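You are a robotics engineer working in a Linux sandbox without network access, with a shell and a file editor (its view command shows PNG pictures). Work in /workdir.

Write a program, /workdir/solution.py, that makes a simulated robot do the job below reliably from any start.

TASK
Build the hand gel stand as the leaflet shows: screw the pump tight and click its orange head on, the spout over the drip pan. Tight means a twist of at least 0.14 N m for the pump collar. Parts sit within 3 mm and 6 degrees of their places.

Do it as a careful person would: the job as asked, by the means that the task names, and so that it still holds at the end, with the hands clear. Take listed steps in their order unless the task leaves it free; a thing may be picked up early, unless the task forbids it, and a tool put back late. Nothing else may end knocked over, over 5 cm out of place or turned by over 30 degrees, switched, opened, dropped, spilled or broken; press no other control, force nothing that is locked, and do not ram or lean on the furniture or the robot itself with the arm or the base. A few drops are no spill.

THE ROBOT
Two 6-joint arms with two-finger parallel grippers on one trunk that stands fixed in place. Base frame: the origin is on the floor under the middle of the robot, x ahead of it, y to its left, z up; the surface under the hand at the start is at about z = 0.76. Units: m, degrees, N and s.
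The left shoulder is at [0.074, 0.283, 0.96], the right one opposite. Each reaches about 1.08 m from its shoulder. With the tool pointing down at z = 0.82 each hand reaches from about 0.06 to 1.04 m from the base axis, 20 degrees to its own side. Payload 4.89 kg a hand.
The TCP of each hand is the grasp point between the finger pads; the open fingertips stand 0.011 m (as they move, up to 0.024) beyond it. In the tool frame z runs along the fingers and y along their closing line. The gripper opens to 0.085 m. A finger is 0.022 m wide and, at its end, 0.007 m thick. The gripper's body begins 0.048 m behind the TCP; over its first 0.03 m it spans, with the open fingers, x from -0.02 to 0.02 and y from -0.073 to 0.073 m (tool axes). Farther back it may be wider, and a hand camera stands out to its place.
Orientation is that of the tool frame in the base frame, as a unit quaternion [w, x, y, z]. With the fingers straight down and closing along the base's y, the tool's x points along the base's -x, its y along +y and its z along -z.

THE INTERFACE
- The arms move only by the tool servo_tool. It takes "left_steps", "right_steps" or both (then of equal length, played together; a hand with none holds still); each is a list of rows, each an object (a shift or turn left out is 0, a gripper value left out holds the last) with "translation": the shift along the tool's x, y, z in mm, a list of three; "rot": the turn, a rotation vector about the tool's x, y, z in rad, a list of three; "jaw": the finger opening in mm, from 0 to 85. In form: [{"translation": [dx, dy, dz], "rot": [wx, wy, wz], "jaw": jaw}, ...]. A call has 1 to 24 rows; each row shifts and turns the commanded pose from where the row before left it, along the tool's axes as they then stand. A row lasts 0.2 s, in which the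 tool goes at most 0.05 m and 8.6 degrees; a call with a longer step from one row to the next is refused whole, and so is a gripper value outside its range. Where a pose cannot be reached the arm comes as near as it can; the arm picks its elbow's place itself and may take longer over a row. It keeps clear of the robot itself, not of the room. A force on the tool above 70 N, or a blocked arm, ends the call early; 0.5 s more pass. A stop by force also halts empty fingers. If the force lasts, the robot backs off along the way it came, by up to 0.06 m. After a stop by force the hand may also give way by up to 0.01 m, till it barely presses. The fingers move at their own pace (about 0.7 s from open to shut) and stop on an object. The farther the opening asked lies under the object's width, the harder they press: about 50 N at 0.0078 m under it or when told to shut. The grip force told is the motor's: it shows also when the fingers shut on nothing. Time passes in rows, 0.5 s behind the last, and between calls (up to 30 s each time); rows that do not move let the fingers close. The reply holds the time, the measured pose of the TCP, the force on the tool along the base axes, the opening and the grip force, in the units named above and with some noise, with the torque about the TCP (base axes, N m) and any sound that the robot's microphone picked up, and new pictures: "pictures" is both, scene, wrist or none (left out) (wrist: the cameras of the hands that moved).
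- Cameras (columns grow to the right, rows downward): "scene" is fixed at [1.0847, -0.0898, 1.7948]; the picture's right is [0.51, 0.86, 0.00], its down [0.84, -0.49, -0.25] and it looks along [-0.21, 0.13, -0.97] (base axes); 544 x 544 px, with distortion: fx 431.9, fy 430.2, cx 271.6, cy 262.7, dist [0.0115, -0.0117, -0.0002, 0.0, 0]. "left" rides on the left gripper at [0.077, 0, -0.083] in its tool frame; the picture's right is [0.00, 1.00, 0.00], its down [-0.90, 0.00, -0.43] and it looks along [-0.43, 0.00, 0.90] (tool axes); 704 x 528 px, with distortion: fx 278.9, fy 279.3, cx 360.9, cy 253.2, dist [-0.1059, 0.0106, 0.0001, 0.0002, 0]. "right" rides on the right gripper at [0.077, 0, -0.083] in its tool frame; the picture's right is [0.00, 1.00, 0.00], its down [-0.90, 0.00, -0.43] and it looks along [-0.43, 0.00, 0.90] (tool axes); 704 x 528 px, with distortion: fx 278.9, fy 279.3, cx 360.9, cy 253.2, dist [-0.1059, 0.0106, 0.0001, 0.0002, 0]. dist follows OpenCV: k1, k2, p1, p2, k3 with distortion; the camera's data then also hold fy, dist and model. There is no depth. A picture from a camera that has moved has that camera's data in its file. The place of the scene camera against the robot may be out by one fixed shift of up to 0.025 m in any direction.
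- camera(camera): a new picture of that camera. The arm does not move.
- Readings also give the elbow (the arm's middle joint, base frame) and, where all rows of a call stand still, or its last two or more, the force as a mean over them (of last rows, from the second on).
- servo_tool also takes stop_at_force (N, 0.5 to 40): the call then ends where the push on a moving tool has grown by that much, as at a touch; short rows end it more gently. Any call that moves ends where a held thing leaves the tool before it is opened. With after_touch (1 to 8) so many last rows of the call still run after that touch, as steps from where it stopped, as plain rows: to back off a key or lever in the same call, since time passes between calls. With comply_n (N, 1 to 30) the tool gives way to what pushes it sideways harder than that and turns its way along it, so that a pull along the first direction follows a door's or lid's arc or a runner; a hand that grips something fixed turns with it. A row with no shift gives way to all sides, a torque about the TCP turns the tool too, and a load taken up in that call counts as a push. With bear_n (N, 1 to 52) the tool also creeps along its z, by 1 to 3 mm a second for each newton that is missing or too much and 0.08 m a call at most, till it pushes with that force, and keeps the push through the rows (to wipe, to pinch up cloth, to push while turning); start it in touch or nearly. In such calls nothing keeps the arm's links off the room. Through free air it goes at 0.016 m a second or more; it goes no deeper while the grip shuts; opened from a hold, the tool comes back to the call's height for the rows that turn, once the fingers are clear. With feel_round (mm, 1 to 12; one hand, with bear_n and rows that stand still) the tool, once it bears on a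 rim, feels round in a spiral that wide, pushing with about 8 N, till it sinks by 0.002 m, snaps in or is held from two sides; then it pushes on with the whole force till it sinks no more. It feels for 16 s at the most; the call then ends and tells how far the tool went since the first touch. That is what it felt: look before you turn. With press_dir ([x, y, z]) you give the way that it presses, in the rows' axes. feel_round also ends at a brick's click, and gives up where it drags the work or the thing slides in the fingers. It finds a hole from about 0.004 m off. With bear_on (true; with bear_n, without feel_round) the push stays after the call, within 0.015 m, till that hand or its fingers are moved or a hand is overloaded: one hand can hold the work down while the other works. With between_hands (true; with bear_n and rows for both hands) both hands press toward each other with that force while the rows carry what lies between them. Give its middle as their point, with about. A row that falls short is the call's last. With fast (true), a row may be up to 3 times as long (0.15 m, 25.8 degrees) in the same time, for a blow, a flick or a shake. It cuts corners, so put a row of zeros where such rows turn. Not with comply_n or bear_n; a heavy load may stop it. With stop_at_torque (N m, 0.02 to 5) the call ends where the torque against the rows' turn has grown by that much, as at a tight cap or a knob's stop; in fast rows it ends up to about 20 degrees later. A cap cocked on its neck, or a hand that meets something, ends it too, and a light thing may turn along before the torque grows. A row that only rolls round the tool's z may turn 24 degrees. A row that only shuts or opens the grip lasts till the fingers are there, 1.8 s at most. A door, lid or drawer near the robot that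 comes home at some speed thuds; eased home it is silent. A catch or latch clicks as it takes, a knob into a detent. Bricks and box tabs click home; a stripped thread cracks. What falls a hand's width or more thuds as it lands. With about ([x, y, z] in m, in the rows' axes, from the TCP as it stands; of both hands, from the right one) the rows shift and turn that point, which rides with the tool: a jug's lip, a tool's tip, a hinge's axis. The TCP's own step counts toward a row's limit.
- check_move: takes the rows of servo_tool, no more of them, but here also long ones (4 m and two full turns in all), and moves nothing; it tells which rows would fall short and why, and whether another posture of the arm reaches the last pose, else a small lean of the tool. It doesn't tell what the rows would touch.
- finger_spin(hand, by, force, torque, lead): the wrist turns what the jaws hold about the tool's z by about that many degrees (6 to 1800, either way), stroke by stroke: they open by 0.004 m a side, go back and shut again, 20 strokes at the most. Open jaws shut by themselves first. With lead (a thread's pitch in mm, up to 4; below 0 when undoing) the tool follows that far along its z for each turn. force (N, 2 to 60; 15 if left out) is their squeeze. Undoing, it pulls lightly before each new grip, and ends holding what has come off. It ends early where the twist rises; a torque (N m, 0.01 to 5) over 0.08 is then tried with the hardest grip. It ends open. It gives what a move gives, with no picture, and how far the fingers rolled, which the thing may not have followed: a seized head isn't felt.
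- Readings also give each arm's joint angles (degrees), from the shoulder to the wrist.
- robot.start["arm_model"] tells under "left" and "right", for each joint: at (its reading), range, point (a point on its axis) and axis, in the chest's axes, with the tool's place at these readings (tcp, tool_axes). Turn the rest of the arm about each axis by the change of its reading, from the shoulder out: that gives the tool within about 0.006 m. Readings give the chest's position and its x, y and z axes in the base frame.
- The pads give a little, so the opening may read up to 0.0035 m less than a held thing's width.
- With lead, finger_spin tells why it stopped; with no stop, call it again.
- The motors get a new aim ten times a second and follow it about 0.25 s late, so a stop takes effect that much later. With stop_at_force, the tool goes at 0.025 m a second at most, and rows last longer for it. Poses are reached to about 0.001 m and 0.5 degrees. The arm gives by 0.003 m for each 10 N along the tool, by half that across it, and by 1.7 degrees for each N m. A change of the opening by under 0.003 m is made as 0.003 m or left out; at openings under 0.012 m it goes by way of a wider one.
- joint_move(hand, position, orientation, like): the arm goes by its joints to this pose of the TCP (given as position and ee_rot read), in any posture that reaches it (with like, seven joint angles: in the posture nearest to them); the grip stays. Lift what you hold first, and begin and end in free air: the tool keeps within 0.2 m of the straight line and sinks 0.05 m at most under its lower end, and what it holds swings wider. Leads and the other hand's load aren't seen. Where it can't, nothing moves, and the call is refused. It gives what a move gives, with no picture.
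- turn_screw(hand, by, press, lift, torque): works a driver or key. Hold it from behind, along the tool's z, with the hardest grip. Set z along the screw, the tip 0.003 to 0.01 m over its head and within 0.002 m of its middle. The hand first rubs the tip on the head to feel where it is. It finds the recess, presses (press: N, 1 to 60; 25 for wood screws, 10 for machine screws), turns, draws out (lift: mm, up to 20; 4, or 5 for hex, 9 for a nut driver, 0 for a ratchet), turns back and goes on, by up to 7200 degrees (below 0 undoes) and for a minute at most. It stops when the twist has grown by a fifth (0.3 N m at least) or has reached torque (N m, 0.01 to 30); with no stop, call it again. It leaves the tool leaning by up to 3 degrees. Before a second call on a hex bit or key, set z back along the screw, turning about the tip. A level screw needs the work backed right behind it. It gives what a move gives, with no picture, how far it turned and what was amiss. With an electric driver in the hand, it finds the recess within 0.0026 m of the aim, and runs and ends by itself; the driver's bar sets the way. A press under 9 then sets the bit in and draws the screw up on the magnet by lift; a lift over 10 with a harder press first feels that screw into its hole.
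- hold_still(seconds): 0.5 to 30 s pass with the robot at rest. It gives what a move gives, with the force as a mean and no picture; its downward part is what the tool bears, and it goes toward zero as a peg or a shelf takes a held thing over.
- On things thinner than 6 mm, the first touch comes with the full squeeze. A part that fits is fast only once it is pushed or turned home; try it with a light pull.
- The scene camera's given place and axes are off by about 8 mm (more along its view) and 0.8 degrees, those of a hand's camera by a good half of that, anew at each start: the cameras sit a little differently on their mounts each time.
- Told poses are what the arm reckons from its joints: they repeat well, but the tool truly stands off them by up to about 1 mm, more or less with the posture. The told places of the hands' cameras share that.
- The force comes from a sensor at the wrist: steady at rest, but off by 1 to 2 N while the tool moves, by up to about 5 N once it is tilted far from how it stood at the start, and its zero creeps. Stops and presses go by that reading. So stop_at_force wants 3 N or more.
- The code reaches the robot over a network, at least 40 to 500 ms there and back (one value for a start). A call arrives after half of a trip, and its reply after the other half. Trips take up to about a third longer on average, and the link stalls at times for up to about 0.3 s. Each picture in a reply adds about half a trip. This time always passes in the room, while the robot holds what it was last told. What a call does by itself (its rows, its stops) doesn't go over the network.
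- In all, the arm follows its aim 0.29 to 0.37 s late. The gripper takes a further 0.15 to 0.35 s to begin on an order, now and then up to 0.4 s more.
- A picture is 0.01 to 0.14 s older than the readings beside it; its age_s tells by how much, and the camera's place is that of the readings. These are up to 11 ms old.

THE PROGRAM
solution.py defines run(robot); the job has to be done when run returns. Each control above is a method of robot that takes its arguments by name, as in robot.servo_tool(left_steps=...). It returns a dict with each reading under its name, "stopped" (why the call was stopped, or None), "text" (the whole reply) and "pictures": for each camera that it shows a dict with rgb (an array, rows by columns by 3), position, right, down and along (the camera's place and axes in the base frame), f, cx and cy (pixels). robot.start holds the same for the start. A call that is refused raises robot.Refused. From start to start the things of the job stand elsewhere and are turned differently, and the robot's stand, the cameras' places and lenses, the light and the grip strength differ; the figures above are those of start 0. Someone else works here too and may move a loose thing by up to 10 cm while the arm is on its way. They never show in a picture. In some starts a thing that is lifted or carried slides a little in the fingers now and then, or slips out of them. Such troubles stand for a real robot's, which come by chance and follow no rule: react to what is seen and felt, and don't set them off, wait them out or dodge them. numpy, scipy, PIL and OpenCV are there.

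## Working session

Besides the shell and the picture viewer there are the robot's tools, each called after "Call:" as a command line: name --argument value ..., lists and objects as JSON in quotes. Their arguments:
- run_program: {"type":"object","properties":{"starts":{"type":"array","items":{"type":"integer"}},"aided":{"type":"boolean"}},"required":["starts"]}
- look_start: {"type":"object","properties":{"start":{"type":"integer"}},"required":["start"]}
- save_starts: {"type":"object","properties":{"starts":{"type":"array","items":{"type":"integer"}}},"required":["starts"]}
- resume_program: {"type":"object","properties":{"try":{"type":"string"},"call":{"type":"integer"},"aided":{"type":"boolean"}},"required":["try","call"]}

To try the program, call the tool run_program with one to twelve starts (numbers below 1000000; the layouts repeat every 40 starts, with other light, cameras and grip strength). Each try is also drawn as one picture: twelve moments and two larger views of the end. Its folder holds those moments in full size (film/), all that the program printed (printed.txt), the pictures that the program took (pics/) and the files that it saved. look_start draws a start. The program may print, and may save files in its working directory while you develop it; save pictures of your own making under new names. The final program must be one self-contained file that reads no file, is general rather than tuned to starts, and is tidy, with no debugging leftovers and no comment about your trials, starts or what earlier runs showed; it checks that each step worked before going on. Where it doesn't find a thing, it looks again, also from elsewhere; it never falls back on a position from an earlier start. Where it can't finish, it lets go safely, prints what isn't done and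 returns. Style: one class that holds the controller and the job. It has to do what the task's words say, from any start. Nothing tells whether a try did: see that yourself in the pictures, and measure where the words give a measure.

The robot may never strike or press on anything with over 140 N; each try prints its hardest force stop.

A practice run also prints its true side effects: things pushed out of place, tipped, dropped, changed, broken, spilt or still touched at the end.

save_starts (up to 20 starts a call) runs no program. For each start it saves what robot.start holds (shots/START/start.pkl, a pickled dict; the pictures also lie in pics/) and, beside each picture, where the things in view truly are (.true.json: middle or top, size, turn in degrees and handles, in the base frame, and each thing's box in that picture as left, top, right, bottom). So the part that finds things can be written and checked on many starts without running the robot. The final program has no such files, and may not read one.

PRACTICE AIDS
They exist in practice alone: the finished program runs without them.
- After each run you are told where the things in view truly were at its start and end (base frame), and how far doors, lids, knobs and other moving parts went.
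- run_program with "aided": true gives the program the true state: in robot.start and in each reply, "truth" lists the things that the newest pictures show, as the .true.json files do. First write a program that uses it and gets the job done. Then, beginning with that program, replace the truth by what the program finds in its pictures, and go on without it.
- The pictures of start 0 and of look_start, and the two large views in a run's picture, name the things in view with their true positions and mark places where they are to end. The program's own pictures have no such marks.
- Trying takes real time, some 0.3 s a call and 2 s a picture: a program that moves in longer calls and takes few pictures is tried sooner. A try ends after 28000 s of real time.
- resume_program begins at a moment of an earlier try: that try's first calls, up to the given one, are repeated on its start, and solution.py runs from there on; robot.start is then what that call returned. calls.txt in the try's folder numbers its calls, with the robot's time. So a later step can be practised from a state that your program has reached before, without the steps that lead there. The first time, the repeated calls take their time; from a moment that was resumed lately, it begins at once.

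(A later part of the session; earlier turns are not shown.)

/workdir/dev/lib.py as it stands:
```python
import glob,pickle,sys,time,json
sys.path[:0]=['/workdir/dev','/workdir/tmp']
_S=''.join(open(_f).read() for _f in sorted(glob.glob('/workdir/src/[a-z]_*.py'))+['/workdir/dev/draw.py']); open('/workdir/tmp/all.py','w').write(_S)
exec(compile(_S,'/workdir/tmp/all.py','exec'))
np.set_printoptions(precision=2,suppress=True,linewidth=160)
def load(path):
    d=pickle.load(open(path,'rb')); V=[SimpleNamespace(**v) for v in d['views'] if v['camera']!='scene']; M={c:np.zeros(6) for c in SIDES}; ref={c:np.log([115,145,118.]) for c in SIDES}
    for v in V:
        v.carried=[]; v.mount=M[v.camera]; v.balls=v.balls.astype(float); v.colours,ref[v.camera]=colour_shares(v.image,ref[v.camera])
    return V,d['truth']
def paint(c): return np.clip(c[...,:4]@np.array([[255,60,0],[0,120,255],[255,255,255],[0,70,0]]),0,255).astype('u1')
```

```bash
cd /workdir && cat src/p_plan.py dev/lab.py dev/build.sh tmp/sum.sh
```

```text
    # ------------------------------------------------------------------------------------------------ planning
    def seat(self, name):
        """Where a part belongs, as the foot stands."""
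        if name == 'foot':
            return self.things['foot']
        return self.things['foot'] @ pose(-THREAD * (name == 'pump' and self.tight) * Z) @ PARTS[name].seat

    def seat_on(self, name, mate):
        """Where a part belongs, as the part that takes it really stands."""
        nominal, T, top = self.seat(mate), self.things[mate], SHAPES[mate].high[2] * Z
        shift = (apply(T, top) - apply(nominal, top)) * (1, 1, 0)
        yaw = untwist(inv(nominal) @ T)[5] if mate in ('pan', 'cradle') else 0
        return pose(shift) @ nominal @ turn(Z, yaw) @ inv(nominal) @ self.seat(name)

    def lift(self, name, T):
        """How far a part has to be raised from this pose to come free."""
        x, y, z = apply(T, SHAPES[name].middle) - apply(self.seat(name), SHAPES[name].middle)
        return max(LIFT, PARTS[name].rise + 20 - z) if np.hypot(x, y) < 15 else LIFT

    def rate(self, name, grasps, T, useful=True):
        """What each grasp of a part at this pose costs each arm, and the tool poses that go with the costs."""
        tools = (T @ PARTS[name].same)[:, None] @ grasps['tool']
        level = (tools[..., 2, 2] < 0.05) & (abs(tools[..., 2, 1]) < 0.8)
        costs, chosen, obstacles = [], [], self.obstacles(name)
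        for side, wanted in zip(SIDES, np.broadcast_to(useful, (2, len(grasps)))):
            room = np.where((wanted & level)[..., None], (12.0, 30.0), 0)
            for width in np.unique(grasps['width']):
                shut, wide = hand_balls(width), hand_balls(opening_for(width))
                checks = [(0, 0, shut), (0, 0, wide), (0, STAND_OFF, wide), (0, STAND_OFF / 2, wide)]
                for up, back, balls in checks + [(up, 0, shut) for up in np.arange(self.lift(name, T), 5, -22)]:
                    open_ = (room > LEAST_ROOM).all(-1) & (grasps['width'] == width)
                    room[open_] = np.minimum(room[open_], room_for(
                        side, pose(up * Z) @ tools[open_] @ pose(-back * Z), balls, obstacles))
            cost = awkwardness(side, tools, room)
            costs.append(cost.min(0))
            chosen.append(tools[cost.argmin(0), np.arange(len(grasps))])
        return SimpleNamespace(pose=T, cost=np.array(costs), tool=np.array(chosen))

    def resting_places(self, name):
        """Free poses on the board in which to put a part down and take it anew."""
        shape, board, others = SHAPES[name], self.things['board'], self.scenery(name)
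        spots = apply(board, lattice(np.linspace(-100, 100, 7), np.linspace(-285, 285, 16), BOARD))
        rings = np.multiply.outer(np.arange(10, 130, 12), turn(Z, np.arange(0, 360, 12.0))[:, :3, 0])
        probes = spots[:, None, None] + rings + 15 * Z
        free = clearance(np.pad(probes, [(0, 0)] * 3 + [(0, 1)]), others).min(2) > 13
        merit = np.cumprod(free, 1).sum(1) - norm(spots[:, :2] - (700, 0), axis=1) / 120
        places = []
        for _ in range(3):
            spot = spots[merit.argmax()]
            merit[norm(spots - spot, axis=1) < 130] = -np.inf
            for up in PARTS[name].rests:
                places += [T for T in pose(spot) @ resting(shape, up, range(0, 360, 45))
                           if clearance(carry(pose(15 * Z) @ T, shape.balls), others).min() > 10]
        return places

    def plan(self, name, aside=False):
        """The next leg of a part's way to its seat: the arm, the grasp, and the pose in which to let go; or None.
        With aside it leads to a resting place in any case.  What has been tried before counts as worse."""
        grasps, T = self.grasps[name], self.things[name]
        if self.rate(name, grasps, T).cost.min() > 9:
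            more = make_grasps(name, scant=True)
            grasps = np.r_[grasps, more[np.isfinite(self.rate(name, more, T).cost).any(0)]]
        nodes = [self.rate(name, grasps, T), self.rate(name, grasps, self.seat(name), grasps['firm'])]
        picks = self.picks[name]
        nodes[0].cost += [[4 * picks[side, width] for width in grasps['width']] for side in SIDES]
        known = np.isfinite(nodes[0].cost) | np.isfinite(nodes[1].cost)
        for useful, enough in ((None, 28), (known, 50), (True, np.inf)):
            if useful is not None and all(np.isfinite(node.cost).any() for node in nodes[:2]):
                nodes[2:] = [self.rate(name, grasps, place, useful) for place in self.resting_places(name)]
            legs = {(a, b): nodes[a].cost + nodes[b].cost + grasps['strain'] * (1 if b == 1 else 0.3)
                    for a in range(len(nodes)) for b in range(1, len(nodes))}
            lengths = np.full((len(nodes), len(nodes)), np.inf)
            for pair, costs in legs.items():
                lengths[pair] = np.inf if aside and pair == (0, 1) else costs.min() + 6 + 2 * sum(picks.values())
            total, before = dijkstra(lengths, indices=0, return_predecessors=True)
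            if total[1] < enough:
                break
        if np.isinf(total[1]):
            return None
        stop = 1
        while before[stop]:
            stop = before[stop]
        arm, k = np.unravel_index(legs[0, stop].argmin(), legs[0, stop].shape)
        held = inv(nodes[stop].tool[arm, k]) @ nodes[stop].pose
        return SimpleNamespace(name=name, side=list(SIDES)[arm], width=grasps['width'][k], pose=held, cost=total[1],
                               start=nodes[0].tool[arm, k] @ held, goal=nodes[stop].pose, final=stop == 1)

    def in_the_way_later(self):
        """The parts that would be hard to reach once those before them are built in."""
        now, names = dict(self.things), []
        for name in PARTS:
            if name != 'pan' and self.rate(name, self.grasps[name], now[name]).cost.min() > 12:
                names.append(name)
            self.things[name] = self.seat(name)
        self.things = now
        return names

    def easiest(self, tools, gap, name):
        """Of several ways to work on a thing, each a column of tool poses, the easiest: the arm and its first pose."""
        options, flat = [], tools.reshape(-1, 4, 4)
        for side in SIDES:
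            costs = awkwardness(side, flat, room_for(side, flat, hand_balls(gap), self.obstacles(name)))
            options += [(cost, side, tool) for cost, tool in zip(costs.reshape(tools.shape[:2]).max(0), tools[0])]
        cost, side, tool = min(options, key=lambda option: option[0])
        if np.isinf(cost):
            raise RuntimeError(f'there is no room for a hand at the {name}')
        return side, tool

    def from_above(self, point, gap, turns, name):
        """The arm and the tool pose to work on a part from above, with room to turn through these angles."""
        ways = twist(lattice(0, 0, (0, -CLOSE_OFF), 0, 0, [0, *turns]))
        return self.easiest(pose(point) @ turn(Z, np.arange(0, 360, 10.0)) @ DOWN @ ways[:, None], gap, name)

    def hindrance(self, name, grasps, changes):
        """What it would cost to take a part and to fit it if things stood otherwise or, for None, were gone."""
        now = self.things
        self.things = {other: T for other, T in {**now, **changes}.items() if T is not None}
        cost = self.rate(name, grasps, now[name]).cost.min()
        cost += self.rate(name, grasps, self.seat(name), grasps['firm']).cost.min()
        self.things = now
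        return cost

    def obstruction(self, name):
        """What stands most in the way of a part and can be moved; for the leaflet also how far to slide it."""
        grasps = np.r_[self.grasps[name], make_grasps(name, scant=True)]
        ends = np.array([self.things[name], self.seat(name)])[:, :3, 3]
        away = {other: norm(ends - self.things[other][:3, 3], axis=1).min() for other in self.loose() if other != name}
        near = [other for other in sorted(away, key=away.get) if away[other] < 180]
        for other in sorted(near + ['leaflet'], key=lambda other: self.hindrance(name, grasps, {other: None})):
            if other == 'leaflet':
                beside, costs = [(SHAPES['beside'], self.things['board'])], {}
                for way in range(-270, 271, 45):
                    T = self.leaflet_slid(way)
                    if clearance(carry(T, SHAPES['leaflet'].balls), beside, floor=0).min() > 20:
                        costs[way] = self.hindrance(name, grasps, {other: T}) + abs(way) / 100
                if np.isfinite(min(costs.values(), default=np.inf)) and (way := min(costs, key=costs.get)):
                    return other, way
            elif self.plan(other, aside=True):
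                return other, None
        raise RuntimeError(f'there is no way to take the {name} and fit it')

    def leaflet_slid(self, way):
        return pose(way * self.things['board'][:3, 1]) @ self.things['leaflet']

import pickle,time,os,sys,traceback
np.set_printoptions(precision=1,suppress=True,linewidth=220)
class Counter:
    def __init__(s,r): s.r=r; s.n=0; s.start=r.start; s.Refused=r.Refused; s.truth={}; s.fresh=set()
    def __getattr__(s,k):
        def f(**kw):
            out=getattr(s.r,k)(**kw); s.n+=1
            if k=='camera': s.fresh=set()
            for t in out.get('truth') or []:
                s.truth[t['name']]=t
                if k=='camera': s.fresh.add(t['name'])
            return out
        return f
FITS=[]; _fit=fit_edges
def fit_edges(guesses,views,obstacles,*a,**k):
    before=[g.pose for g in guesses]; _fit(guesses,views,obstacles,*a,**k); FITS.append((guesses,views,obstacles,before)); del FITS[:-40]
WHO={id(v):k for k,v in SHAPES.items()}
def pack(v):
    d=dict(vars(v)); d['image']=v.image.astype('u1'); d['colours']=None; d['balls']=v.balls.astype('f4'); d['carried']=[(WHO[id(a)],b) for a,b in v.carried]; d['mount']=v.mount.copy(); return d
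Base=GelStand
class GelStand(Base):
    def __init__(s,robot):
        robot=Counter(robot); s.resumed=False
        if os.path.exists('/workdir/dev/resume.txt') and robot.start['clock']>0:
            d=pickle.load(open(open('/workdir/dev/resume.txt').read().strip(),'rb'))
            robot.n=d.pop('n'); s.__dict__.update(d); s.robot=robot; s.grasps={n:make_grasps(n) for n in PARTS}; s.resumed=True
        else: super().__init__(robot)
        s.ims=[]; s.nv=0; os.makedirs('views',exist_ok=True)
    def say(s,*a): print('[%d %.0f]'%(s.robot.n,s.state['clock']),*a,flush=True,file=open('log.txt','a'))
    def mark(s,tag):
        d={k:v for k,v in s.__dict__.items() if k not in('robot','grasps','ims','resumed')}; d['n']=s.robot.n
        pickle.dump(d,open(f'state_{s.robot.n}.pkl','wb')); s.say('MARK',tag)
    def err(s,name,T):
        t=s.robot.truth.get(NAMES[name])
        return '' if not t else ('err' if NAMES[name] in s.robot.fresh else 'olderr')+str(apply(T,SHAPES[name].middle)-1000*np.array(t['centre']))
    def show(s,view,g,label,obst=()):
        s.ims.append(overlay(view,[(g.shape,g.pose)],obst,label='%d %s %.2f'%(s.robot.n,label,g.match),size=240))
    def look(s,side):
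        v=Base.look(s,side); d=pack(v); ok,d['image']=cv2.imencode('.jpg',d['image'],[1,97])
        d.update(things=dict(s.things),tool=s.tool(side),held=s.held and dict(vars(s.held)),truth={k:s.robot.truth[k] for k in s.robot.fresh},gap=s.gap(side))
        pickle.dump(d,open(f'views/{s.robot.n}.pkl','wb')); return v
    def command(s,control,**k):
        r=Base.command(s,control,**k)
        if r.get('heard'): s.say('HEARD',r['heard'])
        if control=='servo_tool':
            sd='left' if 'left_steps' in k else 'right'
            print(s.robot.n,'%.1f'%r['clock'],sd[0],len(k[sd+'_steps']),sys._getframe(2).f_code.co_name,sys._getframe(3).f_code.co_name,s.tool(sd)[:3,3],'gap %.1f/%.0f'%(s.gap(sd),r[sd+'_finger_force']),'F',s.force(sd),'M %.2f %.2f %.2f'%tuple(r[sd+'_ft_torque']),r['stopped'] or '',r.get('heard') or '',file=open('moves.txt','a'))
        if r['stopped'] and 'force on the tool change' not in r['stopped'] and 'torque grew' not in r['stopped']: s.say('STOPPED',r['stopped'])
        return r
    def survey(s):
        if s.resumed: return
        Base.survey(s); s.say('survey',{k:v.round(1).tolist() for k,v in s.mounts.items()},s.err('foot',s.things['foot'])); s.mark('surveyed')
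    def in_the_way_later(s):
        n=[] if s.built else Base.in_the_way_later(s); s.say('early',n); return n
    def insist(s,step,name,*a):
        return True if name in s.built else Base.insist(s,step,name,*a)
    def install(s,name):
        s.mark(name)
        try: return Base.install(s,name)
        except RuntimeError as e: s.say('TROUBLE',e,[f.name for f in traceback.extract_tb(e.__traceback__)][1:]); raise
    def lose(s,name,T):
        s.say('LOSE',name,T[:3,3],s.err(name,T)); Base.lose(s,name,T)
    def search(s,views=()):
        lost=list(s.lost); Base.search(s,views)
        for n in lost: s.say('FOUND',n,s.things[n][:3,3],s.err(n,s.things[n]))
    def review(s,views,*w):
        FITS.clear(); se=s.search; s.search=lambda v:None
        try: Base.review(s,views,*w)
        finally: del s.search
        low=['%s %.2f/%d'%(WHO[id(f[0][0].shape)],f[0][0].match,f[0][0].seen) for f in FITS if f[0][0].seen>100 and f[0][0].match<.62]
        if low: s.say('  review low',low)
        s.search(views)
    def locate(s,side,name):
        T0=s.things[name]; views=Base.locate(s,side,name); g=guess(SHAPES[name],s.things[name],[.01]*6); _fit([g],views,s.scenery(name),(2,))
        s.say('  locate',name,side,'%.2f/%d'%(g.match,g.seen),s.things[name][:3,3],'moved %.1f'%norm(apply(T0,g.shape.middle)-apply(g.pose,g.shape.middle)),'tilt %.1f'%angle_between(g.pose[:3,2],Z),s.err(name,g.pose)); s.show(views[0],g,'locate '+name,s.scenery(name)); return views
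    def plan(s,name,aside=False):
        t=time.process_time(); l=Base.plan(s,name,aside); s.leg=l; s.plantime=time.process_time()-t; return l
    def reach(s,side,tool):
        if FITS and len(FITS)>1 and len(FITS[-2][1])==1 and getattr(s,'leg',0) and s.leg.name==WHO[id(FITS[-2][0][0].shape)]:
            l=s.leg; a,b=FITS[-2][0][0],FITS[-1][0][0]
            s.say('  leg',l.name,l.side,'final' if l.final else 'STAGE %s up %s'%(l.goal[:3,3],l.goal[2,:3]),'w',l.width,'cost %.0f'%l.cost,'tilt %.0f>%.0f'%(angle_between(tool[:3,2],-Z),angle_between((l.goal@inv(l.pose))[:3,2],-Z)),'last %.2f/%d all %.2f'%(a.match,a.seen,b.match),untwist(inv(l.start)@b.pose))
            s.show(FITS[-2][1][0],b,'pre '+l.name); FITS.clear()
        Base.reach(s,side,tool)
    def check_hold(s,view):
        h=s.held; G0=h.pose; tool=s.tool(h.side); FITS.clear()
        try: Base.check_hold(s,view)
        finally:
            gs=[f[0][0] for f in FITS]
            s.say('  hold',h.name,'gap %.1f/%.0f'%(s.gap(h.side),s.state[h.side+'_finger_force']),*['| %.2f/%d %s'%(g.match,g.seen,untwist(inv(tool)@g.pose@inv(G0))) for g in gs],s.err(h.name,tool@h.pose))
            g=max(gs,key=lambda g:g.match); v=SimpleNamespace(**{**vars(view),'carried':[]}); s.show(v,g,'hold '+h.name)
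    def measure(s,names,views):
        before=dict(s.things)
        try: fits=Base.measure(s,names,views)
        finally:
            gs=FITS[-1][0]; s.say('  measure',len(views),*['| %s %.2f/%d %s %s'%(WHO[id(g.shape)],g.match,g.seen,untwist(inv(s.seat(WHO[id(g.shape)]) if k else before['foot'])@g.pose) if k else untwist(inv(before['foot'])@g.pose)[[0,1,5]],s.err(WHO[id(g.shape)],g.pose)) for k,g in enumerate(gs)])
            if len(views)!=2 or not s.held: s.show(views[-1],gs[-1],'meas '+WHO[id(gs[-1].shape)],s.scenery(WHO[id(gs[-1].shape)]))
        return fits
    def lower(s,gates,aside,floor,*a):
        Base.lower(s,gates,aside,floor,*a); h=s.held
        s.say('  lower',h.name,'aside',aside[:2],'h %.1f'%s.height(),'off',((s.tool(h.side)@h.pose)-gates[-1][0])[:2,3],'F',s.force(h.side),'stop' if s.state['stopped'] else 'free')
    def slide_leaflet(s,way):
        s.say('SLIDE',way); Base.slide_leaflet(s,way); s.say('  slid',round(s.slid))
    def measure_leaflet(s,side):
        T=s.things['leaflet']
        try: Base.measure_leaflet(s,side)
        finally: g=FITS[-1][0][0]; s.say('  leaflet %.2f/%d'%(g.match,g.seen),g.pose[:3,3],untwist(inv(T)@g.pose)); s.show(FITS[-1][1][0],g,'leaflet')
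    def put_aside(s,name):
        s.mark('aside '+name)
        try: return Base.put_aside(s,name)
        except RuntimeError as e: s.say('TROUBLE',e,[f.name for f in traceback.extract_tb(e.__traceback__)][1:]); raise
    def press(s,side,limit):
        r=Base.press(s,side,limit); s.say('  press limit %.0f sunk %.1f'%(limit,r)); return r
    def tighten(s,side,path,zero):
        n=s.robot.n; r=Base.tighten(s,side,path,zero); s.say('  tighten',r,'steps',s.robot.n-n,'M %.2f zero %.2f'%(s.state[side+'_ft_torque'][2],zero),'F',s.force(side),'grip',s.state[side+'_finger_force']); return r
    def check(s,side,name):
        r=Base.check(s,side,name); s.say('CHECK',name,r,np.array(s.offset(name))); return r
    def run(s):
        try: Base.run(s)
        finally:
            for k in range(0,len(s.ims),48): sheet(s.ims[k:k+48],8,f'dbg{k//48}.png')
            import resource; s.say('END cpu %.0f rss %d'%(time.process_time(),resource.getrusage(resource.RUSAGE_SELF).ru_maxrss//1024),s.built)
#!/bin/bash
# build.sh [lab]: solution.py from src, with the logging harness appended on request
cd /workdir; if [ "$1" = lab ]; then shift; cat src/[a-z]_*.py dev/draw.py dev/lab.py "$@" > solution.py; else cat src/[a-z]_*.py > solution.py; fi
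# one line of unusual events for each try of a batch
for d in $(ls -d runs/$1_start* | sort -V); do echo "== $d"; grep -h "TROUBLE\|LOSE\|STOPPED\|thud\|CHECK.*False\|STAGE\|review low\|early \['" $d/log.txt | sed 's/; the commanded.*//; s/ up \[.*//; s/  */ /g' | cut -c1-${2:-110} | awk '{k=$0; sub(/^\[[0-9 ]*\]/,"",k); if(k!=p)print; p=k}' | head -${3:-12}; echo "  pecks:" $(grep -h " lower " $d/log.txt | awk '{print $4}' | uniq -c | awk '$1>1{printf "%s x%s ",$2,$1}'); done
```

```bash
cd /workdir && cat src/c_fit.py src/d_find.py
```

```text
# ---------------------------------------------------------------------------------------------------- pictures
def make_view(camera, picture, mount, balls):
    """A picture with its camera.  The mount, shared by all views of a camera, corrects the camera's told place."""
    u, _, v = np.linalg.svd(np.c_[picture['right'], picture['down'], picture['along']])
    return SimpleNamespace(camera=camera, image=np.array(picture['rgb'], np.uint8), mount=mount, balls=balls,
                           told=pose(1000 * np.array(picture['position']), u @ v), lens=picture['dist'],
                           focus=np.array([picture['f'], picture['fy']]),
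                           middle=np.array([picture['cx'], picture['cy']]), colours=None, carried=[])


def eye_of(view):
    return view.told @ twist(view.mount)


def project(view, points):
    """Pixels of points in the camera's frame."""
    flat = points[..., :2] / np.maximum(points[..., 2:], 1)
    square = np.minimum(flat[..., :1] ** 2 + flat[..., 1:] ** 2, 4)
    return flat * (1 + view.lens[0] * square + view.lens[1] * square ** 2) * view.focus + view.middle


def sample(image, pixels, blend=cv2.INTER_LINEAR):
    flat = np.asarray(pixels, np.float32).reshape(-1, 2)
    padded = np.zeros((len(flat) // 512 + 1, 512, 2), np.float32)
    padded.reshape(-1, 2)[:len(flat)] = flat
    values = cv2.remap(image, padded, None, blend, borderMode=cv2.BORDER_REPLICATE)
    return values.reshape(-1, image.shape[2])[:len(flat)].reshape(pixels.shape[:-1] + (-1,)).astype(np.float32)


def in_sight(view, points, obstacles=()):
    """Which points the view shows: inside the picture, and hidden neither by the robot nor by the obstacles."""
    camera = eye_of(view)
    eye = camera[:3, 3]
    pixels = project(view, apply(inv(camera), points))
    seen = ((pixels > 6) & (pixels < np.array(view.image.shape[1::-1]) - 7)).all(1)
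    seen &= (points - eye) @ camera[:3, 2] > 20
    if not seen.any():
        return seen
    way, length = unit(points[seen] - eye), norm(points[seen] - eye, axis=1)
    axis = unit(way.mean(0))
    spread = angle_between(way, axis).max()

    def in_cone(centres, radii):
        far = norm(centres - eye, axis=-1)
        wide = np.degrees(np.arcsin(np.minimum(radii / far, 1)))
        return (far - radii < length.max()) & ((angle_between(centres - eye, axis) < spread + wide) | (far < radii))

    balls = view.balls[in_cone(view.balls[:, :3], view.balls[:, 3] + 1)]
    balls = balls[(balls[:, :3] - eye) @ camera[:3, 2] > balls[:, 3]]
    along = np.minimum(way @ (balls[:, :3] - eye).T, length[:, None] + 2)
    miss = norm(balls[:, :3] - eye, axis=1) ** 2 - 2 * along * (way @ (balls[:, :3] - eye).T) + along ** 2
    free = (miss > (balls[:, 3] + 1) ** 2).all(1)
    for shape, T in [*obstacles, *view.carried]:
        if in_cone(apply(T, shape.middle), shape.radius):
            free &= ~hidden(shape, apply(inv(T), eye), apply(inv(T), points[seen]))
    seen[seen] = free
    return seen


def outline(view, shape, T, obstacles, outer_only=False):
    """The edge points of a shape that a view shows, in the shape's frame, with their pixels' normals and weights.
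    On request only those against the background, with their normals pointing out."""
    to_camera = inv(eye_of(view)) @ T
    eye = inv(to_camera)[:3, 3]
    points, ways = [shape.edge], [shape.edge_way]
    for k in np.flatnonzero(shape.round & shape.solid):
        x, y, _ = eye - shape.centre[k]
        radius, _, half = shape.half[k]
        if np.hypot(x, y) > 1.2 * radius:
            for a in np.arctan2(y, x) + np.array([-1, 1]) * np.arccos(radius / np.hypot(x, y)):
                heights = np.linspace(-half, half, int(half) + 2)[1:-1]
                points.append(shape.centre[k] + lattice(radius * np.cos(a), radius * np.sin(a), heights))
                ways.append(np.tile(Z, (len(heights), 1)))
    points, ways = np.concatenate(points), np.concatenate(ways)
    keep = ~hidden(shape, eye, points)
    keep[keep] = in_sight(view, apply(T, points[keep]), obstacles)
    points, ways = points[keep], ways[keep]
    if outer_only:
        ray = unit(points - eye)
        beside = points + np.multiply.outer((0.7, 5, -0.7, -5), unit(np.cross(ways, ray)))
        free = ~hidden(shape, eye, (eye + 2 * (beside - eye)).reshape(-1, 3)).reshape(2, 2, -1).any(1)
        for k in np.flatnonzero(shape.paint & (shape.colour != shape.tint)):
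            free &= (abs(points - shape.centre[k]) > shape.half[k] + 0.1).any(1)
        points, ways = np.r_[points[free[0]], points[free[1]]], np.r_[ways[free[0]], -ways[free[1]]]
    along = project(view, apply(to_camera, points + ways)) - project(view, apply(to_camera, points))
    return points, unit(along)[:, ::-1] * (1, -1), np.minimum(norm(along, axis=1), 1.5)


def nearest_edges(view, pixels, normals, span, colour=None):
    """For each pixel the way along its normal to the best edge within the span, and how plain that edge is.
    With a colour, only edges at which that colour ends count."""
    offsets = np.arange(-span - 2, span + 2.01, 0.5)
    line = pixels[:, None] + offsets[:, None] * normals[:, None]
    lines = line + np.multiply.outer((-1.5, 0, 1.5), normals[:, None, ::-1] * (1, -1))
    if colour is None:
        profile = sample(view.image, lines, cv2.INTER_CUBIC).mean(0)
        slope = 2 * norm(gaussian_filter1d(profile, 1.2, axis=1, order=1), axis=2)
    else:
        profile = 30 / 255 * sample(view.colours, lines).mean(0)[..., [colour]]
        slope = 2 * np.maximum(-gaussian_filter1d(profile[..., 0], 1.5, axis=1, order=1), 0)
    before, at, after, offsets = slope[:, 3:-5], slope[:, 4:-4], slope[:, 5:-3], offsets[4:-4]
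    score = np.where((at >= before) & (at > after), np.sqrt(at) * np.exp(-(offsets / span) ** 2), 0)
    best = np.arange(len(pixels)), score.argmax(1)
    fine = 0.25 * (before - after)[best] / np.minimum((before - 2 * at + after)[best], -1e-6)
    faint = 2.5 + profile.mean((1, 2)) / 25
    return offsets[best[1]] + np.clip(fine, -0.5, 0.5), np.minimum(at[best] / faint, 1) ** 2 * (score[best] > 0)


def guess(shape, T, doubt, frame=None):
    """A shape at a pose that may be off by the doubt: three shifts and three turns in the frame."""
    frame = pose(apply(T, shape.middle)) if frame is None else frame
    return SimpleNamespace(shape=shape, pose=T, frame=frame, doubt=np.array(doubt, float), match=0.0, seen=0.0)


def fit_edges(guesses, views, obstacles, spans=(5, 3, 2, 2), calibrate=False, by_colour=False):
    """Moves the guesses, and on request the cameras' mounts, till their edges lie on those in the pictures.
    Each guess is told how much edge was in sight (seen) and what share of that was found (match)."""
    mounts = {view.camera: view.mount for view in views} if calibrate else {}
    doubts = [g.doubt for g in guesses] + [(0.3, 0.3, 0.3, 0.04, 0.04, 0.04)] * len(views)
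    doubts += [(4, 4, 8, 0.5, 0.5, 0.5)] * len(mounts)
    spread = np.diag(np.ravel(doubts) ** 2)
    for j, view in enumerate(views, len(guesses)):  # blurred, bevelled edges leave a small thing's distance in doubt
        first = guesses[0].shape
        way = apply(inv(eye_of(view)) @ guesses[0].pose, first.middle) * 0.4 / np.median(first.high - first.low)
        spread[6 * j:6 * j + 3, 6 * j:6 * j + 3] += np.outer(way, way)
    prior = inv(spread)
    state = np.zeros((len(doubts), 6))
    state[len(guesses) + len(views):] = np.reshape(list(mounts.values()), (-1, 6))
    starts = [inv(g.frame) @ g.pose for g in guesses]
    for span in spans:
        found = []
        for (i, g), (j, view) in itertools.product(enumerate(guesses), enumerate(views, len(guesses))):
            others = obstacles + [(o.shape, o.pose) for o in guesses if o is not g]
            points, normals, weights = outline(view, g.shape, g.pose, others, by_colour)
            if len(points):
                pixels = project(view, apply(inv(eye_of(view) @ twist(state[j])) @ g.pose, points))
                offsets, plain = nearest_edges(view, pixels, normals, span, g.shape.tint if by_colour else None)
                found.append((i, j, view, points, normals, pixels + offsets[:, None] * normals, weights, plain))
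        for _ in range(3):
            matrix, pull, tally = prior.copy(), prior @ state.ravel(), np.zeros((len(guesses), 2))
            for i, j, view, points, normals, targets, weights, plain in found:
                g, camera = guesses[i], eye_of(view) @ twist(state[j])
                seen = apply(inv(camera) @ g.pose, points)
                misses = ((project(view, seen + np.r_[[0 * X], np.eye(3) / 10][:, None]) - targets) * normals).sum(-1)
                miss, slope = misses[0], 10 * (misses[1:] - misses[0]).T
                push = slope @ camera[:3, :3].T @ g.frame[:3, :3]
                lever = apply(inv(g.frame) @ g.pose, points)
                by_camera = -np.c_[slope, np.radians(np.cross(seen, slope))]
                blocks = {i: np.c_[push, np.radians(np.cross(lever, push))], j: by_camera}
                if calibrate:
                    blocks[len(guesses) + len(views) + list(mounts).index(view.camera)] = by_camera
                jacobian = np.hstack(list(blocks.values()))
                index = np.concatenate([6 * k + np.arange(6) for k in blocks])
                trust = weights * plain / (1 + (miss / (0.3 * span)) ** 2) ** 2 * min(1.0, 300 / weights.sum())
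                matrix[np.ix_(index, index)] += jacobian.T @ (jacobian * trust[:, None])
                pull[index] += jacobian.T @ (trust * miss)
                tally[i] += weights @ (plain * np.exp(-miss ** 2)), weights.sum()
            state -= np.linalg.solve(matrix, pull).reshape(-1, 6)
            for g, start, step, (match, seen) in zip(guesses, starts, state, tally):
                g.pose, g.match, g.seen = g.frame @ twist(step) @ start, match / max(seen, 1), seen
            for mount, step in zip(mounts.values(), state[len(guesses) + len(views):]):
                mount[:] = step


def soft(value, width):
    return 0.5 + 0.5 * np.tanh(value / width)


def colour_shares(image, reference):
    """How much (of 255) each pixel has of each of the colours, judged against the green of the board.
    Returns that green too; the reference stands in for it where the picture shows little of the board."""
    light = np.log(cv2.GaussianBlur(image.astype(np.float32), (0, 0), 0.8) + 6)
    red, blue = light[..., 0] - light[..., 1], light[..., 2] - light[..., 1]
    board = (red < -0.08) & (blue < 0) & (red + blue < -0.22) & (light[..., 1] > 3.8)
    if board.mean() > 0.02:
        reference = np.median(light[board], axis=0)
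    light = light - reference.astype(np.float32)
    red, blue, bright = light[..., 0] - light[..., 1], light[..., 2] - light[..., 1], light.mean(2)
    glow = light[..., 0] + red + blue  # an orange part is brighter and less yellow than the wood around it
    nearby = cv2.medianBlur(np.clip(128 + 50 * glow[::4, ::4], 128, 255).astype(np.uint8), 27)
    glow = glow - (cv2.resize(nearby.astype(np.float32), glow.shape[::-1]) - 128) / 50
    cool = soft(blue - 0.5 * red - 0.24, 0.07)
    navy = cool * soft(blue + 0.6 * red - 0.3, 0.06)
    orange = soft(red - 0.43, 0.06) * soft(glow - 0.22, 0.12)
    neutral = soft(red + blue - 0.16, 0.07) * soft(0.22 - abs(red - blue), 0.07)
    white, grey = neutral * soft(bright + 0.45, 0.2), neutral * soft(bright + 1, 0.2)
    green = soft(0.14 - np.hypot(red, blue), 0.04) * soft(bright + 1.1, 0.2)
    shares = np.dstack([navy, orange, white, green, np.minimum(white + cool - navy, 1), grey])
    return (255 * shares + 0.5).astype(np.uint8), reference


def colour_room(views, low, high, step, obstacles):
    """For each colour and each cell of a box, how surely the views show that colour there."""
    counts = np.ceil((np.array(high) - low) / step / 4).astype(int)
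    shares, fine = np.zeros((GREY + 1, *4 * counts), np.float32), step * lattice(*[np.arange(4) - 1.5] * 3)
    for x in range(counts[0]):
        slab = low + step * (4 * lattice(x, range(counts[1]), range(counts[2])) + 1.5)
        total, weight = np.zeros((len(slab), len(fine), GREY + 1)), np.full((len(slab), 1, 1), 0.3)
        for view in views:
            if (seen := in_sight(view, slab, obstacles)).any():
                near = np.minimum(350 / norm(slab[seen] - view.told[:3, 3], axis=1), 1.4)[:, None, None] ** 2
                pixels = project(view, apply(inv(eye_of(view)), slab[seen, None] + fine))
                total[seen] += near * sample(view.colours, pixels) / 255
                weight[seen] += near
        total = (total / weight).reshape(*counts[1:], 4, 4, 4, -1).transpose(5, 2, 0, 3, 1, 4)
        shares[:, 4 * x:4 * x + 4] = total.reshape(GREY + 1, 4, *4 * counts[1:]) ** 2
    return SimpleNamespace(low=np.array(low), step=step, shares=shares)


def make_probes(colour, inner, outer):
    """Points where a colour should be and points where it should not, with weights that add up to 1 and -1."""
    groups = [np.random.default_rng(0).permutation(points)[:150] for points in (inner, outer)]
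    weights = [np.full(len(points), sign / len(points)) for points, sign in zip(groups, (1, -1))]
    return SimpleNamespace(colour=colour, points=np.concatenate(groups), weights=np.concatenate(weights, dtype='f4'))


def probes_of(shape, up):
    """Probes in a shape's skin and beside it, as it is seen from above."""
    mine = (shape.skin_colour == shape.tint) | (shape.tint == LABEL)
    outer = shape.skin + 7 * shape.normal
    beside = ~np.any([hidden(shape, 1e5 * up, outer - 200 * up + aside) for aside in 3 * np.r_[np.eye(3), -np.eye(3)]], 0)
    return make_probes(shape.tint, (shape.skin - shape.normal)[mine], outer[beside])


def colour_fit(room, probes, poses):
    """How well the probes, at each of the poses, fit the colours in the room."""
    cells = np.moveaxis((apply(poses, probes.points) - room.low) / room.step, -1, 0)
    return map_coordinates(room.shares[probes.colour], cells, order=1, mode='nearest') @ probes.weights


def search_colours(room, probes, turns, spots, count):
    """The poses, of the turns at the spots, in which the probes best fit the colours in the room; best first."""
    points = apply(turns, probes.points)
    reach = norm(points, axis=2).max()
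    cells, offsets = (np.round(some / room.step).astype(int) for some in (spots - room.low, points))
    before = np.maximum(-cells.min(0) - offsets.min((0, 1)), 0)
    after = np.maximum(cells.max(0) + offsets.max((0, 1)) + 1 - room.shares.shape[1:], 0)
    padded = np.pad(room.shares[probes.colour], np.c_[before, after], 'edge')
    strides = np.array(padded.strides) // padded.itemsize
    first = (cells + before) @ strides
    scores = np.array([padded.ravel()[first[:, None] + offset] @ probes.weights for offset in offsets @ strides])
    found = []
    for _ in range(count):
        k, at = np.unravel_index(scores.argmax(), scores.shape)
        found.append(pose(spots[at]) @ turns[k])
        alike = norm(points - points[k], axis=2).mean(1) < reach / 4
        scores[np.ix_(alike, norm(spots - spots[at], axis=1) < reach / 3)] = -1
    return found


def ground(things, points):
    """The height of the table, or of the board, foot or scale on it, under the points."""
    height = np.full(points.shape[:-1], TABLE)
    for name, frame in (('board', 'board'), ('foot', 'foot'), ('beside', 'board')):
        centre, half = SHAPES[name].centre[0], SHAPES[name].half[0]
        over = (abs(apply(inv(things[frame]), points) - centre)[..., :2] < half[:2]).all(-1)
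        height = np.where(over, np.maximum(height, things[frame][2, 3] + centre[2] + half[2]), height)
    return height


def grounded(shape, T, things):
    """The pose set down on the ground, if it is nearly there."""
    points = apply(T, shape.edge)
    gap = np.percentile(points[:, 2] - ground(things, points), 1)
    return pose(-gap * Z) @ T if abs(gap) < 4 else T


def resting(shape, up, yaws):
    """Turns of a shape that lies on the origin's level with this direction up, its middle over the origin."""
    T = align(up, Z)
    T = pose(-apply(T, shape.middle) * (1, 1, 0) - apply(T, shape.edge)[:, 2].min() * Z) @ T
    return turn(Z, np.asarray(yaws, float)) @ T


def nestle(room, probes, shape, T, things):
    """Shifts, turns and tilts a shape on the ground till it lies low and fits the colours best."""
    random = np.random.default_rng(0)
    rim = random.permutation(shape.edge)[:120]
    for size in (1, 1, 0.8, 0.6, 0.5, 0.4, 0.3):
        steps = random.normal(0, size, (70, 6)) * (3, 3, 0, 8, 8, 8) * (random.random((70, 6)) < 0.6)
        middle = pose(apply(T, shape.middle))
        tries = middle @ twist(np.r_[np.zeros((1, 6)), steps]) @ inv(middle) @ T
        points = apply(tries, rim)
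        tries[:, 2, 3] += (ground(things, points) - points[..., 2]).max(1)
        scores = colour_fit(room, probes, tries)
        best = np.argmax(scores - 0.5 * apply(tries, shape.middle)[:, 2] / shape.radius)
        T = tries[best]
    return SimpleNamespace(pose=T, probes=probes, colour=scores[best])


def same_place(name, A, B, within):
    """Whether two poses of a part are nearly the same, its symmetries aside."""
    corners = lattice(*np.c_[SHAPES[name].low, SHAPES[name].high])
    return norm(apply(A @ PARTS[name].same, corners) - apply(B, corners), axis=2).mean(1).min() < within


def clearest(views, shape, T, obstacles, count):
    """The views that show most of a thing."""
    points = apply(T, shape.balls[:, :3])
    worth = [in_sight(view, points, obstacles).sum() / norm(view.told[:3, 3] - points[0]) for view in views]
    return [views[k] for k in np.argsort(worth)[::-1][:count]]


def fit_part(shape, T, views, obstacles, rough):
    """Fits a part to the pictures: a rough pose first by the outline of its colour."""
    if rough:
        found = guess(shape, T, (5, 5, 4, 10, 10, 10))
        fit_edges([found], views, obstacles, (10, 6, 4), by_colour=True)
        T = found.pose
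    found = guess(shape, T, (3, 3, 3, 5, 5, 5))
    fit_edges([found], views, obstacles, (3, 2, 2))
    return found


def evidence(found):
    """How much edge a fit explains beyond chance.  Undersides are plain and fit easily, so they count less."""
    return found.seen * (found.match - 0.45) * (0.5 if found.pose[2, 2] < -0.5 else 1)


def polish(shape, T, views, obstacles):
    """Fits a part from several starts near a pose, also turned over, and keeps the fit that explains most edges."""
    random, middle = np.random.default_rng(0), pose(shape.middle)
    level = align(np.where(abs(T[2, :3]) == abs(T[2, :3]).max(), T[2, :3], 0), T[2, :3])
    flips = middle @ np.r_[twist(np.c_[np.zeros((4, 3)), 180 * np.eye(4, 3, -1)]), [level]] @ inv(middle)
    fits = [fit_part(shape, T @ flip, views, obstacles, rough) for flip in flips for rough in (False, True)]
    for size in (1, 0.7, 0.5):
        best = max(fits, key=evidence)
        nudges = middle @ twist(random.normal(0, size, (2, 6)) * (2, 2, 2, 4, 4, 4)) @ inv(middle)
        fits += [fit_part(shape, best.pose @ nudge, views, obstacles, False) for nudge in nudges]
    return max(fits, key=evidence)


def find_part(name, room, views, things):
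    """The best fit of a part in the room, or None."""
    shape, rough = SHAPES[name], []
    obstacles = [(SHAPES[other], T) for other, T in things.items()]
    shares = cv2.dilate(room.shares[shape.tint].max(2), np.ones((5, 5)))
    spots = np.argwhere(shares[::2, ::2] > 0.3) * 2 * room.step + room.low[:2]
    spots = np.c_[spots, ground(things, np.pad(spots, ((0, 0), (0, 1))))]
    spots = spots[clearance(np.c_[spots + 8 * Z, 0 * spots[:, 0]], obstacles + [(SHAPES['beside'], things['board'])]) > 2]
    spots = np.r_[spots, spots[spots[:, 2] == TABLE] + BOARD * Z]  # a part may jut out over the board's edge
    if not len(spots):
        return None
    for up in PARTS[name].rests:
        probes = probes_of(shape, up)
        rough += [nestle(room, probes, shape, T, things)
                  for T in search_colours(room, probes, resting(shape, up, range(0, 360, 12)), spots, 6)]
    fits, tried = [], []
    for start in sorted(rough, key=lambda start: -start.colour):
        near = [T for T in tried if norm(apply(T, shape.middle) - apply(start.pose, shape.middle)) < shape.radius]
        if len(tried) < 9 and len(near) < 3 and not any(same_place(name, start.pose, T, 6) for T in near):
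            tried.append(start.pose)
            found = fit_part(shape, start.pose, clearest(views, shape, start.pose, obstacles, 5), obstacles, True)
            fits.append((found.match + 0.5 * colour_fit(room, start.probes, found.pose), found.pose))
    T = max(fits, key=lambda pair: pair[0])[1]
    return polish(shape, T, clearest(views, shape, T, obstacles, 5), obstacles)


def find_parts(names, views, things, points, least):
    """The poses of those of the parts that show, with at least this match, on the stretch of table under the points."""
    things = dict(things)
    room = colour_room(views, np.r_[points.min(0)[:2], TABLE + 1], np.r_[points.max(0)[:2], TABLE + 135], 3,
                       [(SHAPES[name], T) for name, T in things.items() if name not in PARTS])

    def blank(shape, T):
        middle, reach = (apply(T, shape.middle) - room.low) / room.step, (shape.radius + 10) / room.step
        spans = [np.flatnonzero(abs(np.arange(count) - at) < reach) for count, at in zip(room.shares.shape[1:], middle)]
        cells = np.stack(np.meshgrid(*spans), -1).reshape(-1, 3)
        x, y, z = cells[distance(shape, apply(inv(T), room.low + room.step * cells)) <= 7].T
        room.shares[:, x, y, z] = 0

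    for name in PARTS.keys() & things.keys():
        blank(SHAPES[name], things[name])
    for wanted in np.unique(np.maximum((0.72, 0.62, 0), least))[::-1]:
        for name in [name for name in names if name not in things]:
            best = find_part(name, room, views, things)
            if best and best.match > wanted and best.seen > 100:
                things[name] = best.pose
                blank(best.shape, best.pose)
    return {name: things[name] for name in names if name in things}


def find_board(views):
    """The poses of the board and the foot on it, with how well they match the pictures; measures the cameras too."""
    room = colour_room(views, (250, -700, TABLE + BOARD), (1300, 700, TABLE + BOARD + 1), 5, [])
    green = cv2.morphologyEx((room.shares[GREEN, :, :, 0] > 0.25).astype(np.uint8), cv2.MORPH_OPEN, np.ones((4, 4)))
    patches = cv2.findContours(green, cv2.RETR_EXTERNAL, cv2.CHAIN_APPROX_SIMPLE)[0]
    if not patches:
        return None
    largest = max(cv2.contourArea(patch) for patch in patches)
    (y, x), (wide, high), angle = cv2.minAreaRect(np.concatenate([p for p in patches if cv2.contourArea(p) > largest / 8]))
    tries = []
    for flip in (0, 180):
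        T = pose((room.low[0] + 5 * x, room.low[1] + 5 * y, TABLE)) @ turn(Z, flip - angle + 90 * (high > wide))
        guesses = [guess(SHAPES['board'], T, (10, 10, 0.2, 0.05, 0.05, 2)),
                   guess(SHAPES['foot'], T @ pose((-50, 0, BOARD)), (8, 8, 0.2, 0.05, 0.05, 3))]
        for view in views:
            view.mount[:] = 0
        fit_edges(guesses, views, [], (12, 8, 5, 3, 2, 2), calibrate=True)
        tries.append((guesses, [view.mount.copy() for view in views]))
    guesses, mounts = max(tries, key=lambda tried: sum(g.match for g in tried[0]))
    for view, mount in zip(views, mounts):
        view.mount[:] = mount
    return guesses


def find_leaflet(views, board):
    """The leaflet leans back behind the board; its lower half shows best against the table."""
    spots = apply(board, lattice(np.arange(-360, -150, 6), np.arange(-280, 281, 6), 0))
    room = colour_room(views, spots.min(0) - (150, 270, 0), spots.max(0) + (150, 270, 150), 6, [])
    heights = np.arange(8, 150, 12)
    rim = np.r_[lattice(0, (-222, -235, 222, 235), heights), lattice((12, 24), np.arange(-200, 201, 16), -6)]
    sheet = np.r_[lattice(0, (-198, -185, 185, 198), heights), lattice(0, np.arange(-180, 181, 20), (10, 25, 90))]
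    turns = pose(rotation=board[:3, :3]) @ turn(Z, np.arange(-15, 16, 3.0)) @ turn(Y, -27)
    T = search_colours(room, make_probes(WHITE, sheet, rim), turns, spots, 1)[0]
    found = guess(SHAPES['leaflet'], T, (8, 8, 0.5, 0.2, 0.2, 2), pose(T[:3, 3]))
    fit_edges([found], views, [], (8, 6, 4, 3))
    return found
```

```bash
cd /workdir && cat tmp/ed.py tmp/u1.py tmp/t3.py tmp/t14.py tmp/plan_all.sh; grep -h "CHECK pump\|CHECK head\|press\|tighten" runs/035_start*/log.txt | cut -c1-140 | head -60
```

```text
def sub(f,*pairs):
    f='/workdir/'+(f if '/' in f else 'src/'+f); s=open(f).read()
    for a,b in zip(pairs[::2],pairs[1::2]):
        assert s.count(a)==1,(f,a,s.count(a)); s=s.replace(a,b)
    open(f,'w').write(s)
exec(open('/workdir/dev/lib.py').read())
import os
def job(run,n=None):
    ns=sorted(int(f[6:-4]) for f in os.listdir(run) if f.startswith('state_')); n=ns[-1] if n is None else max(k for k in ns if k<=n)
    d=pickle.load(open(f'{run}/state_{n}.pkl','rb')); J=GelStand.__new__(GelStand); J.__dict__.update(d); J.grasps=GR; return J
def view(run,n):
    d=pickle.load(open(f'{run}/views/{n}.pkl','rb')); v=SimpleNamespace(**d); v.image=cv2.imdecode(v.image,1); v.balls=v.balls.astype(float); v.carried=[(SHAPES[a],b) for a,b in v.carried]
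    v.colours,_=colour_shares(v.image,np.log([115,145,118.])); return v
GR={n:make_grasps(n) for n in PARTS}
exec(open('/workdir/dev/lib.py').read())
import sys
class R: pass
r=R(); r.start=pickle.load(open('shots/0/start.pkl','rb'))
J=GelStand(r); J.unseen=None
def setup(path):
    J.things=pickle.load(open(path+'/found.pkl','rb')); J.state=dict(r.start); J.tight=False; J.built=[]
    for side,s in SIDES.items():
        J.state[side+'_position']=[.4,-.56*s,1.2]
if __name__=='__main__':
  for path in sys.argv[1:]:
    setup(path); line=path.split('start')[1]+':'; t0=time.time()
    def plan(name,aside=False):
        global line
        for _ in range(3):
            if leg:=J.plan(name,aside): return leg
            o,w=J.obstruction(name); line+='[%s %s]'%(o[:2],w)
            if w:
                sw=[(SHAPES['easel'],J.leaflet_slid(x)) for x in (0,w)]
                for n in J.loose():
                    if clearance(carry(J.things[n],SHAPES[n].balls),sw,floor=0).min()<8: line+='[%s]'%n[:2]; J.things[n]=plan(n,True).goal
                J.things['leaflet']=J.leaflet_slid(w)
            else: J.things[o]=J.plan(o,True).goal
        raise RuntimeError
    for name in J.in_the_way_later():
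        try: leg=plan(name,True); J.things[name]=leg.goal; line+=' (%s%s%d)'%(name[:2],leg.side[0].upper(),leg.cost)
        except RuntimeError: line+=' (%sfail)'%name[:2]
    for name in PARTS:
        line+=' '+name[:2]
        try:
            for k in range(4):
                leg=plan(name); J.things[name]=leg.goal
                line+='%s%s%d'%('>' if k else '',leg.side[0].upper(),leg.cost)
                if leg.final: break
        except RuntimeError as e: line+='FAIL'
        J.built.append(name)
        J.things[name]=J.seat(name)
        try:
            if name=='pump': line+=' sc'+J.from_above(apply(J.seat('pump'),24.7*Z),43.8,np.linspace(-35,35,6),'pump')[0][0].upper(); J.tight=True; J.things[name]=J.seat(name)
            if name=='head': line+=' pr'+J.from_above(apply(J.seat('head'),42*Z),0,[0.],'head')[0][0].upper()
        except RuntimeError: line+=' TOPFAIL'
    print(line,'%.0fs'%(time.time()-t0),flush=True)
  import resource; print('rss',resource.getrusage(resource.RUSAGE_SELF).ru_maxrss//1024)
exec(open('/workdir/dev/lib.py').read())
import resource
def rss(): return resource.getrusage(resource.RUSAGE_SELF).ru_maxrss//1024
for path in sys.argv[1:]:
    t0=time.time(); r0=rss(); V,tr=load(path+'/survey.pkl'); r1=rss()
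    fits=find_board(V[:4]); leaf=find_leaflet(V[:4],fits[0].pose); things=dict(board=fits[0].pose,foot=fits[1].pose,leaflet=leaf.pose)
    fit_edges(fits,V,[(SHAPES['leaflet'],leaf.pose)],(9,7,5,3,2,2),calibrate=True); things.update(board=fits[0].pose,foot=fits[1].pose); r2=rss()
    post=guess(SHAPES['post'],things['board']@pose((-95,-150,11)),(1,1,.3,1,1,3)); fit_edges([post],V,[(SHAPES[n],T) for n,T in things.items()],(4,3,2,2)); things['post']=post.pose
    pts=apply(things['board'],lattice(np.linspace(-290,270,15),np.linspace(-450,490,22),20))
    found=find_parts(PLAINEST_FIRST,V,things,pts,.55)
    print(path,' '.join('%s %s'%(n[:2],'%.0f'%norm(apply(found[n],SHAPES[n].middle)-1000*np.array(tr[NAMES[n]]['centre'])) if n in found and NAMES[n] in tr else '--' if n not in found else '?') for n in PARTS),'%.0fs'%(time.time()-t0),'rss',r0,r1,r2,rss(),flush=True)
    del V
export OMP_NUM_THREADS=1 OPENBLAS_NUM_THREADS=1
A="$@"; [ -z "$A" ] && A=$(seq 0 39)
P1=""; P2=""; i=0; for k in $A; do if [ $((i%2)) = 0 ]; then P1="$P1 lay/start$k"; else P2="$P2 lay/start$k"; fi; i=$((i+1)); done
(python tmp/t3.py $P1 > tmp/o1.txt 2>&1 &  python tmp/t3.py $P2 > tmp/o2.txt 2>&1; wait); cat tmp/o1.txt tmp/o2.txt | sort -n
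[372 888] CHECK pump True [2.4 0.3 0.2]
[419 1056]   tighten False steps 0 M -0.01 zero -0.01 F [ 0.4  0.  -0.2] grip 18.8
[431 1075]   tighten True steps 8 M 0.20 zero -0.01 F [ 0.5 -1.8  0. ] grip 18.9
[438 1088] CHECK pump True [0.8 0.1 0.2]
[475 1158]   press limit 34 sunk 8.7
[481 1170] CHECK head True [ 1.  -0.3  1. ]
[442 1072] CHECK pump True [1.7 0.2 0.2]
[504 1267]   tighten True steps 11 M 0.21 zero 0.01 F [ 0.8 -3.6 -0.8] grip 17.5
[512 1284] CHECK pump True [ 0.5 -0.   0.2]
[547 1351]   press limit 32 sunk 8.5
[554 1363] CHECK head True [ 1.3 -0.1  1.1]
[398 1054] CHECK pump True [1.3 0.1 0.2]
[447 1163]   tighten False steps 34 M -0.01 zero -0.03 F [-0.8 -0.4 -0.8] grip 19.4
[461 1194]   tighten False steps 10 M 0.00 zero -0.04 F [-1.6 -0.7 -0.7] grip 18.7
[504 1324]   tighten True steps 14 M 0.19 zero -0.03 F [-1.1 -1.9  1.9] grip 18.3
[511 1339] CHECK pump True [1.8 0.2 0.2]
[544 1406]   press limit 42 sunk 8.3
[551 1421] CHECK head True [ 0.9 -0.2  0.9]
[373 899] CHECK pump True [1.5 0.3 0.1]
[417 972]   tighten False steps 38 M 0.04 zero 0.01 F [0.1 0.3 0.9] grip 17.0
[441 1041]   tighten False steps 8 M 0.05 zero 0.02 F [-0.2  0.2  1.1] grip 17.7
[477 1141]   tighten False steps 16 M 0.07 zero 0.01 F [-0.  -0.1  0.7] grip 17.6
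[490 1164]   tighten True steps 9 M 0.21 zero 0.01 F [ 1.9 -2.3  3.7] grip 17.8
[497 1178] CHECK pump True [0.6 0.7 0.2]
[548 1270]   press limit 40 sunk 8.3
[554 1281] CHECK head True [1.1 0.4 0.8]
[402 929] CHECK pump True [0.5 0.1 0.3]
[440 1015]   tighten False steps 18 M 0.05 zero 0.04 F [-0.8  0.8 -0.8] grip 18.8
[486 1102]   tighten False steps 34 M 0.08 zero 0.04 F [-0.4  1.  -0.5] grip 18.5
[513 1171]   tighten True steps 11 M 0.25 zero 0.04 F [-0.5 -0.9  0.8] grip 18.3
[520 1183] CHECK pump True [1.8 0.5 0.3]
[570 1280]   press limit 35 sunk 7.9
[577 1292] CHECK head True [ 0.9 -0.3  0.3]
[552 1333] CHECK pump True [ 0.5 -0.3  0.2]
[580 1444]   tighten False steps 0 M 0.04 zero 0.01 F [ 0.6  1.9 -0.4] grip 19.3
[598 1510]   tighten False steps 0 M 0.07 zero 0.01 F [ 0.7  1.8 -0.4] grip 20.0
[611 1533]   tighten True steps 9 M 0.23 zero 0.01 F [ 0.5  3.5 -0.1] grip 18.4
[618 1550] CHECK pump True [0.2 0.1 0.2]
[649 1611]   press limit 35 sunk 7.2
[656 1626] CHECK head True [ 1.5 -0.6  1. ]
[399 958] CHECK pump True [ 1.7 -0.3  0.1]
[443 1038]   tighten False steps 34 M 0.07 zero 0.03 F [-0.1 -0.2 -0.3] grip 19.0
[458 1078]   tighten False steps 6 M 0.06 zero 0.03 F [-0.1 -0.3  2.3] grip 19.2
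[496 1188]   tighten True steps 9 M 0.27 zero 0.05 F [ 1.2 -2.6  1.6] grip 19.1
[504 1204] CHECK pump True [0.6 0.2 0.1]
[537 1260]   press limit 35 sunk 7.8
[543 1272] CHECK head True [ 1.  -0.1  0.4]
[384 944] CHECK pump True [2.4 0.3 0.2]
[449 1157]   tighten True steps 10 M 0.21 zero -0.02 F [-1.7  2.4 -0.4] grip 17.5
[456 1173] CHECK pump True [ 1.6 -0.1  0.1]
[492 1241]   press limit 32 sunk 9.3
[498 1252] CHECK head True [1.8 0.5 0.6]
```

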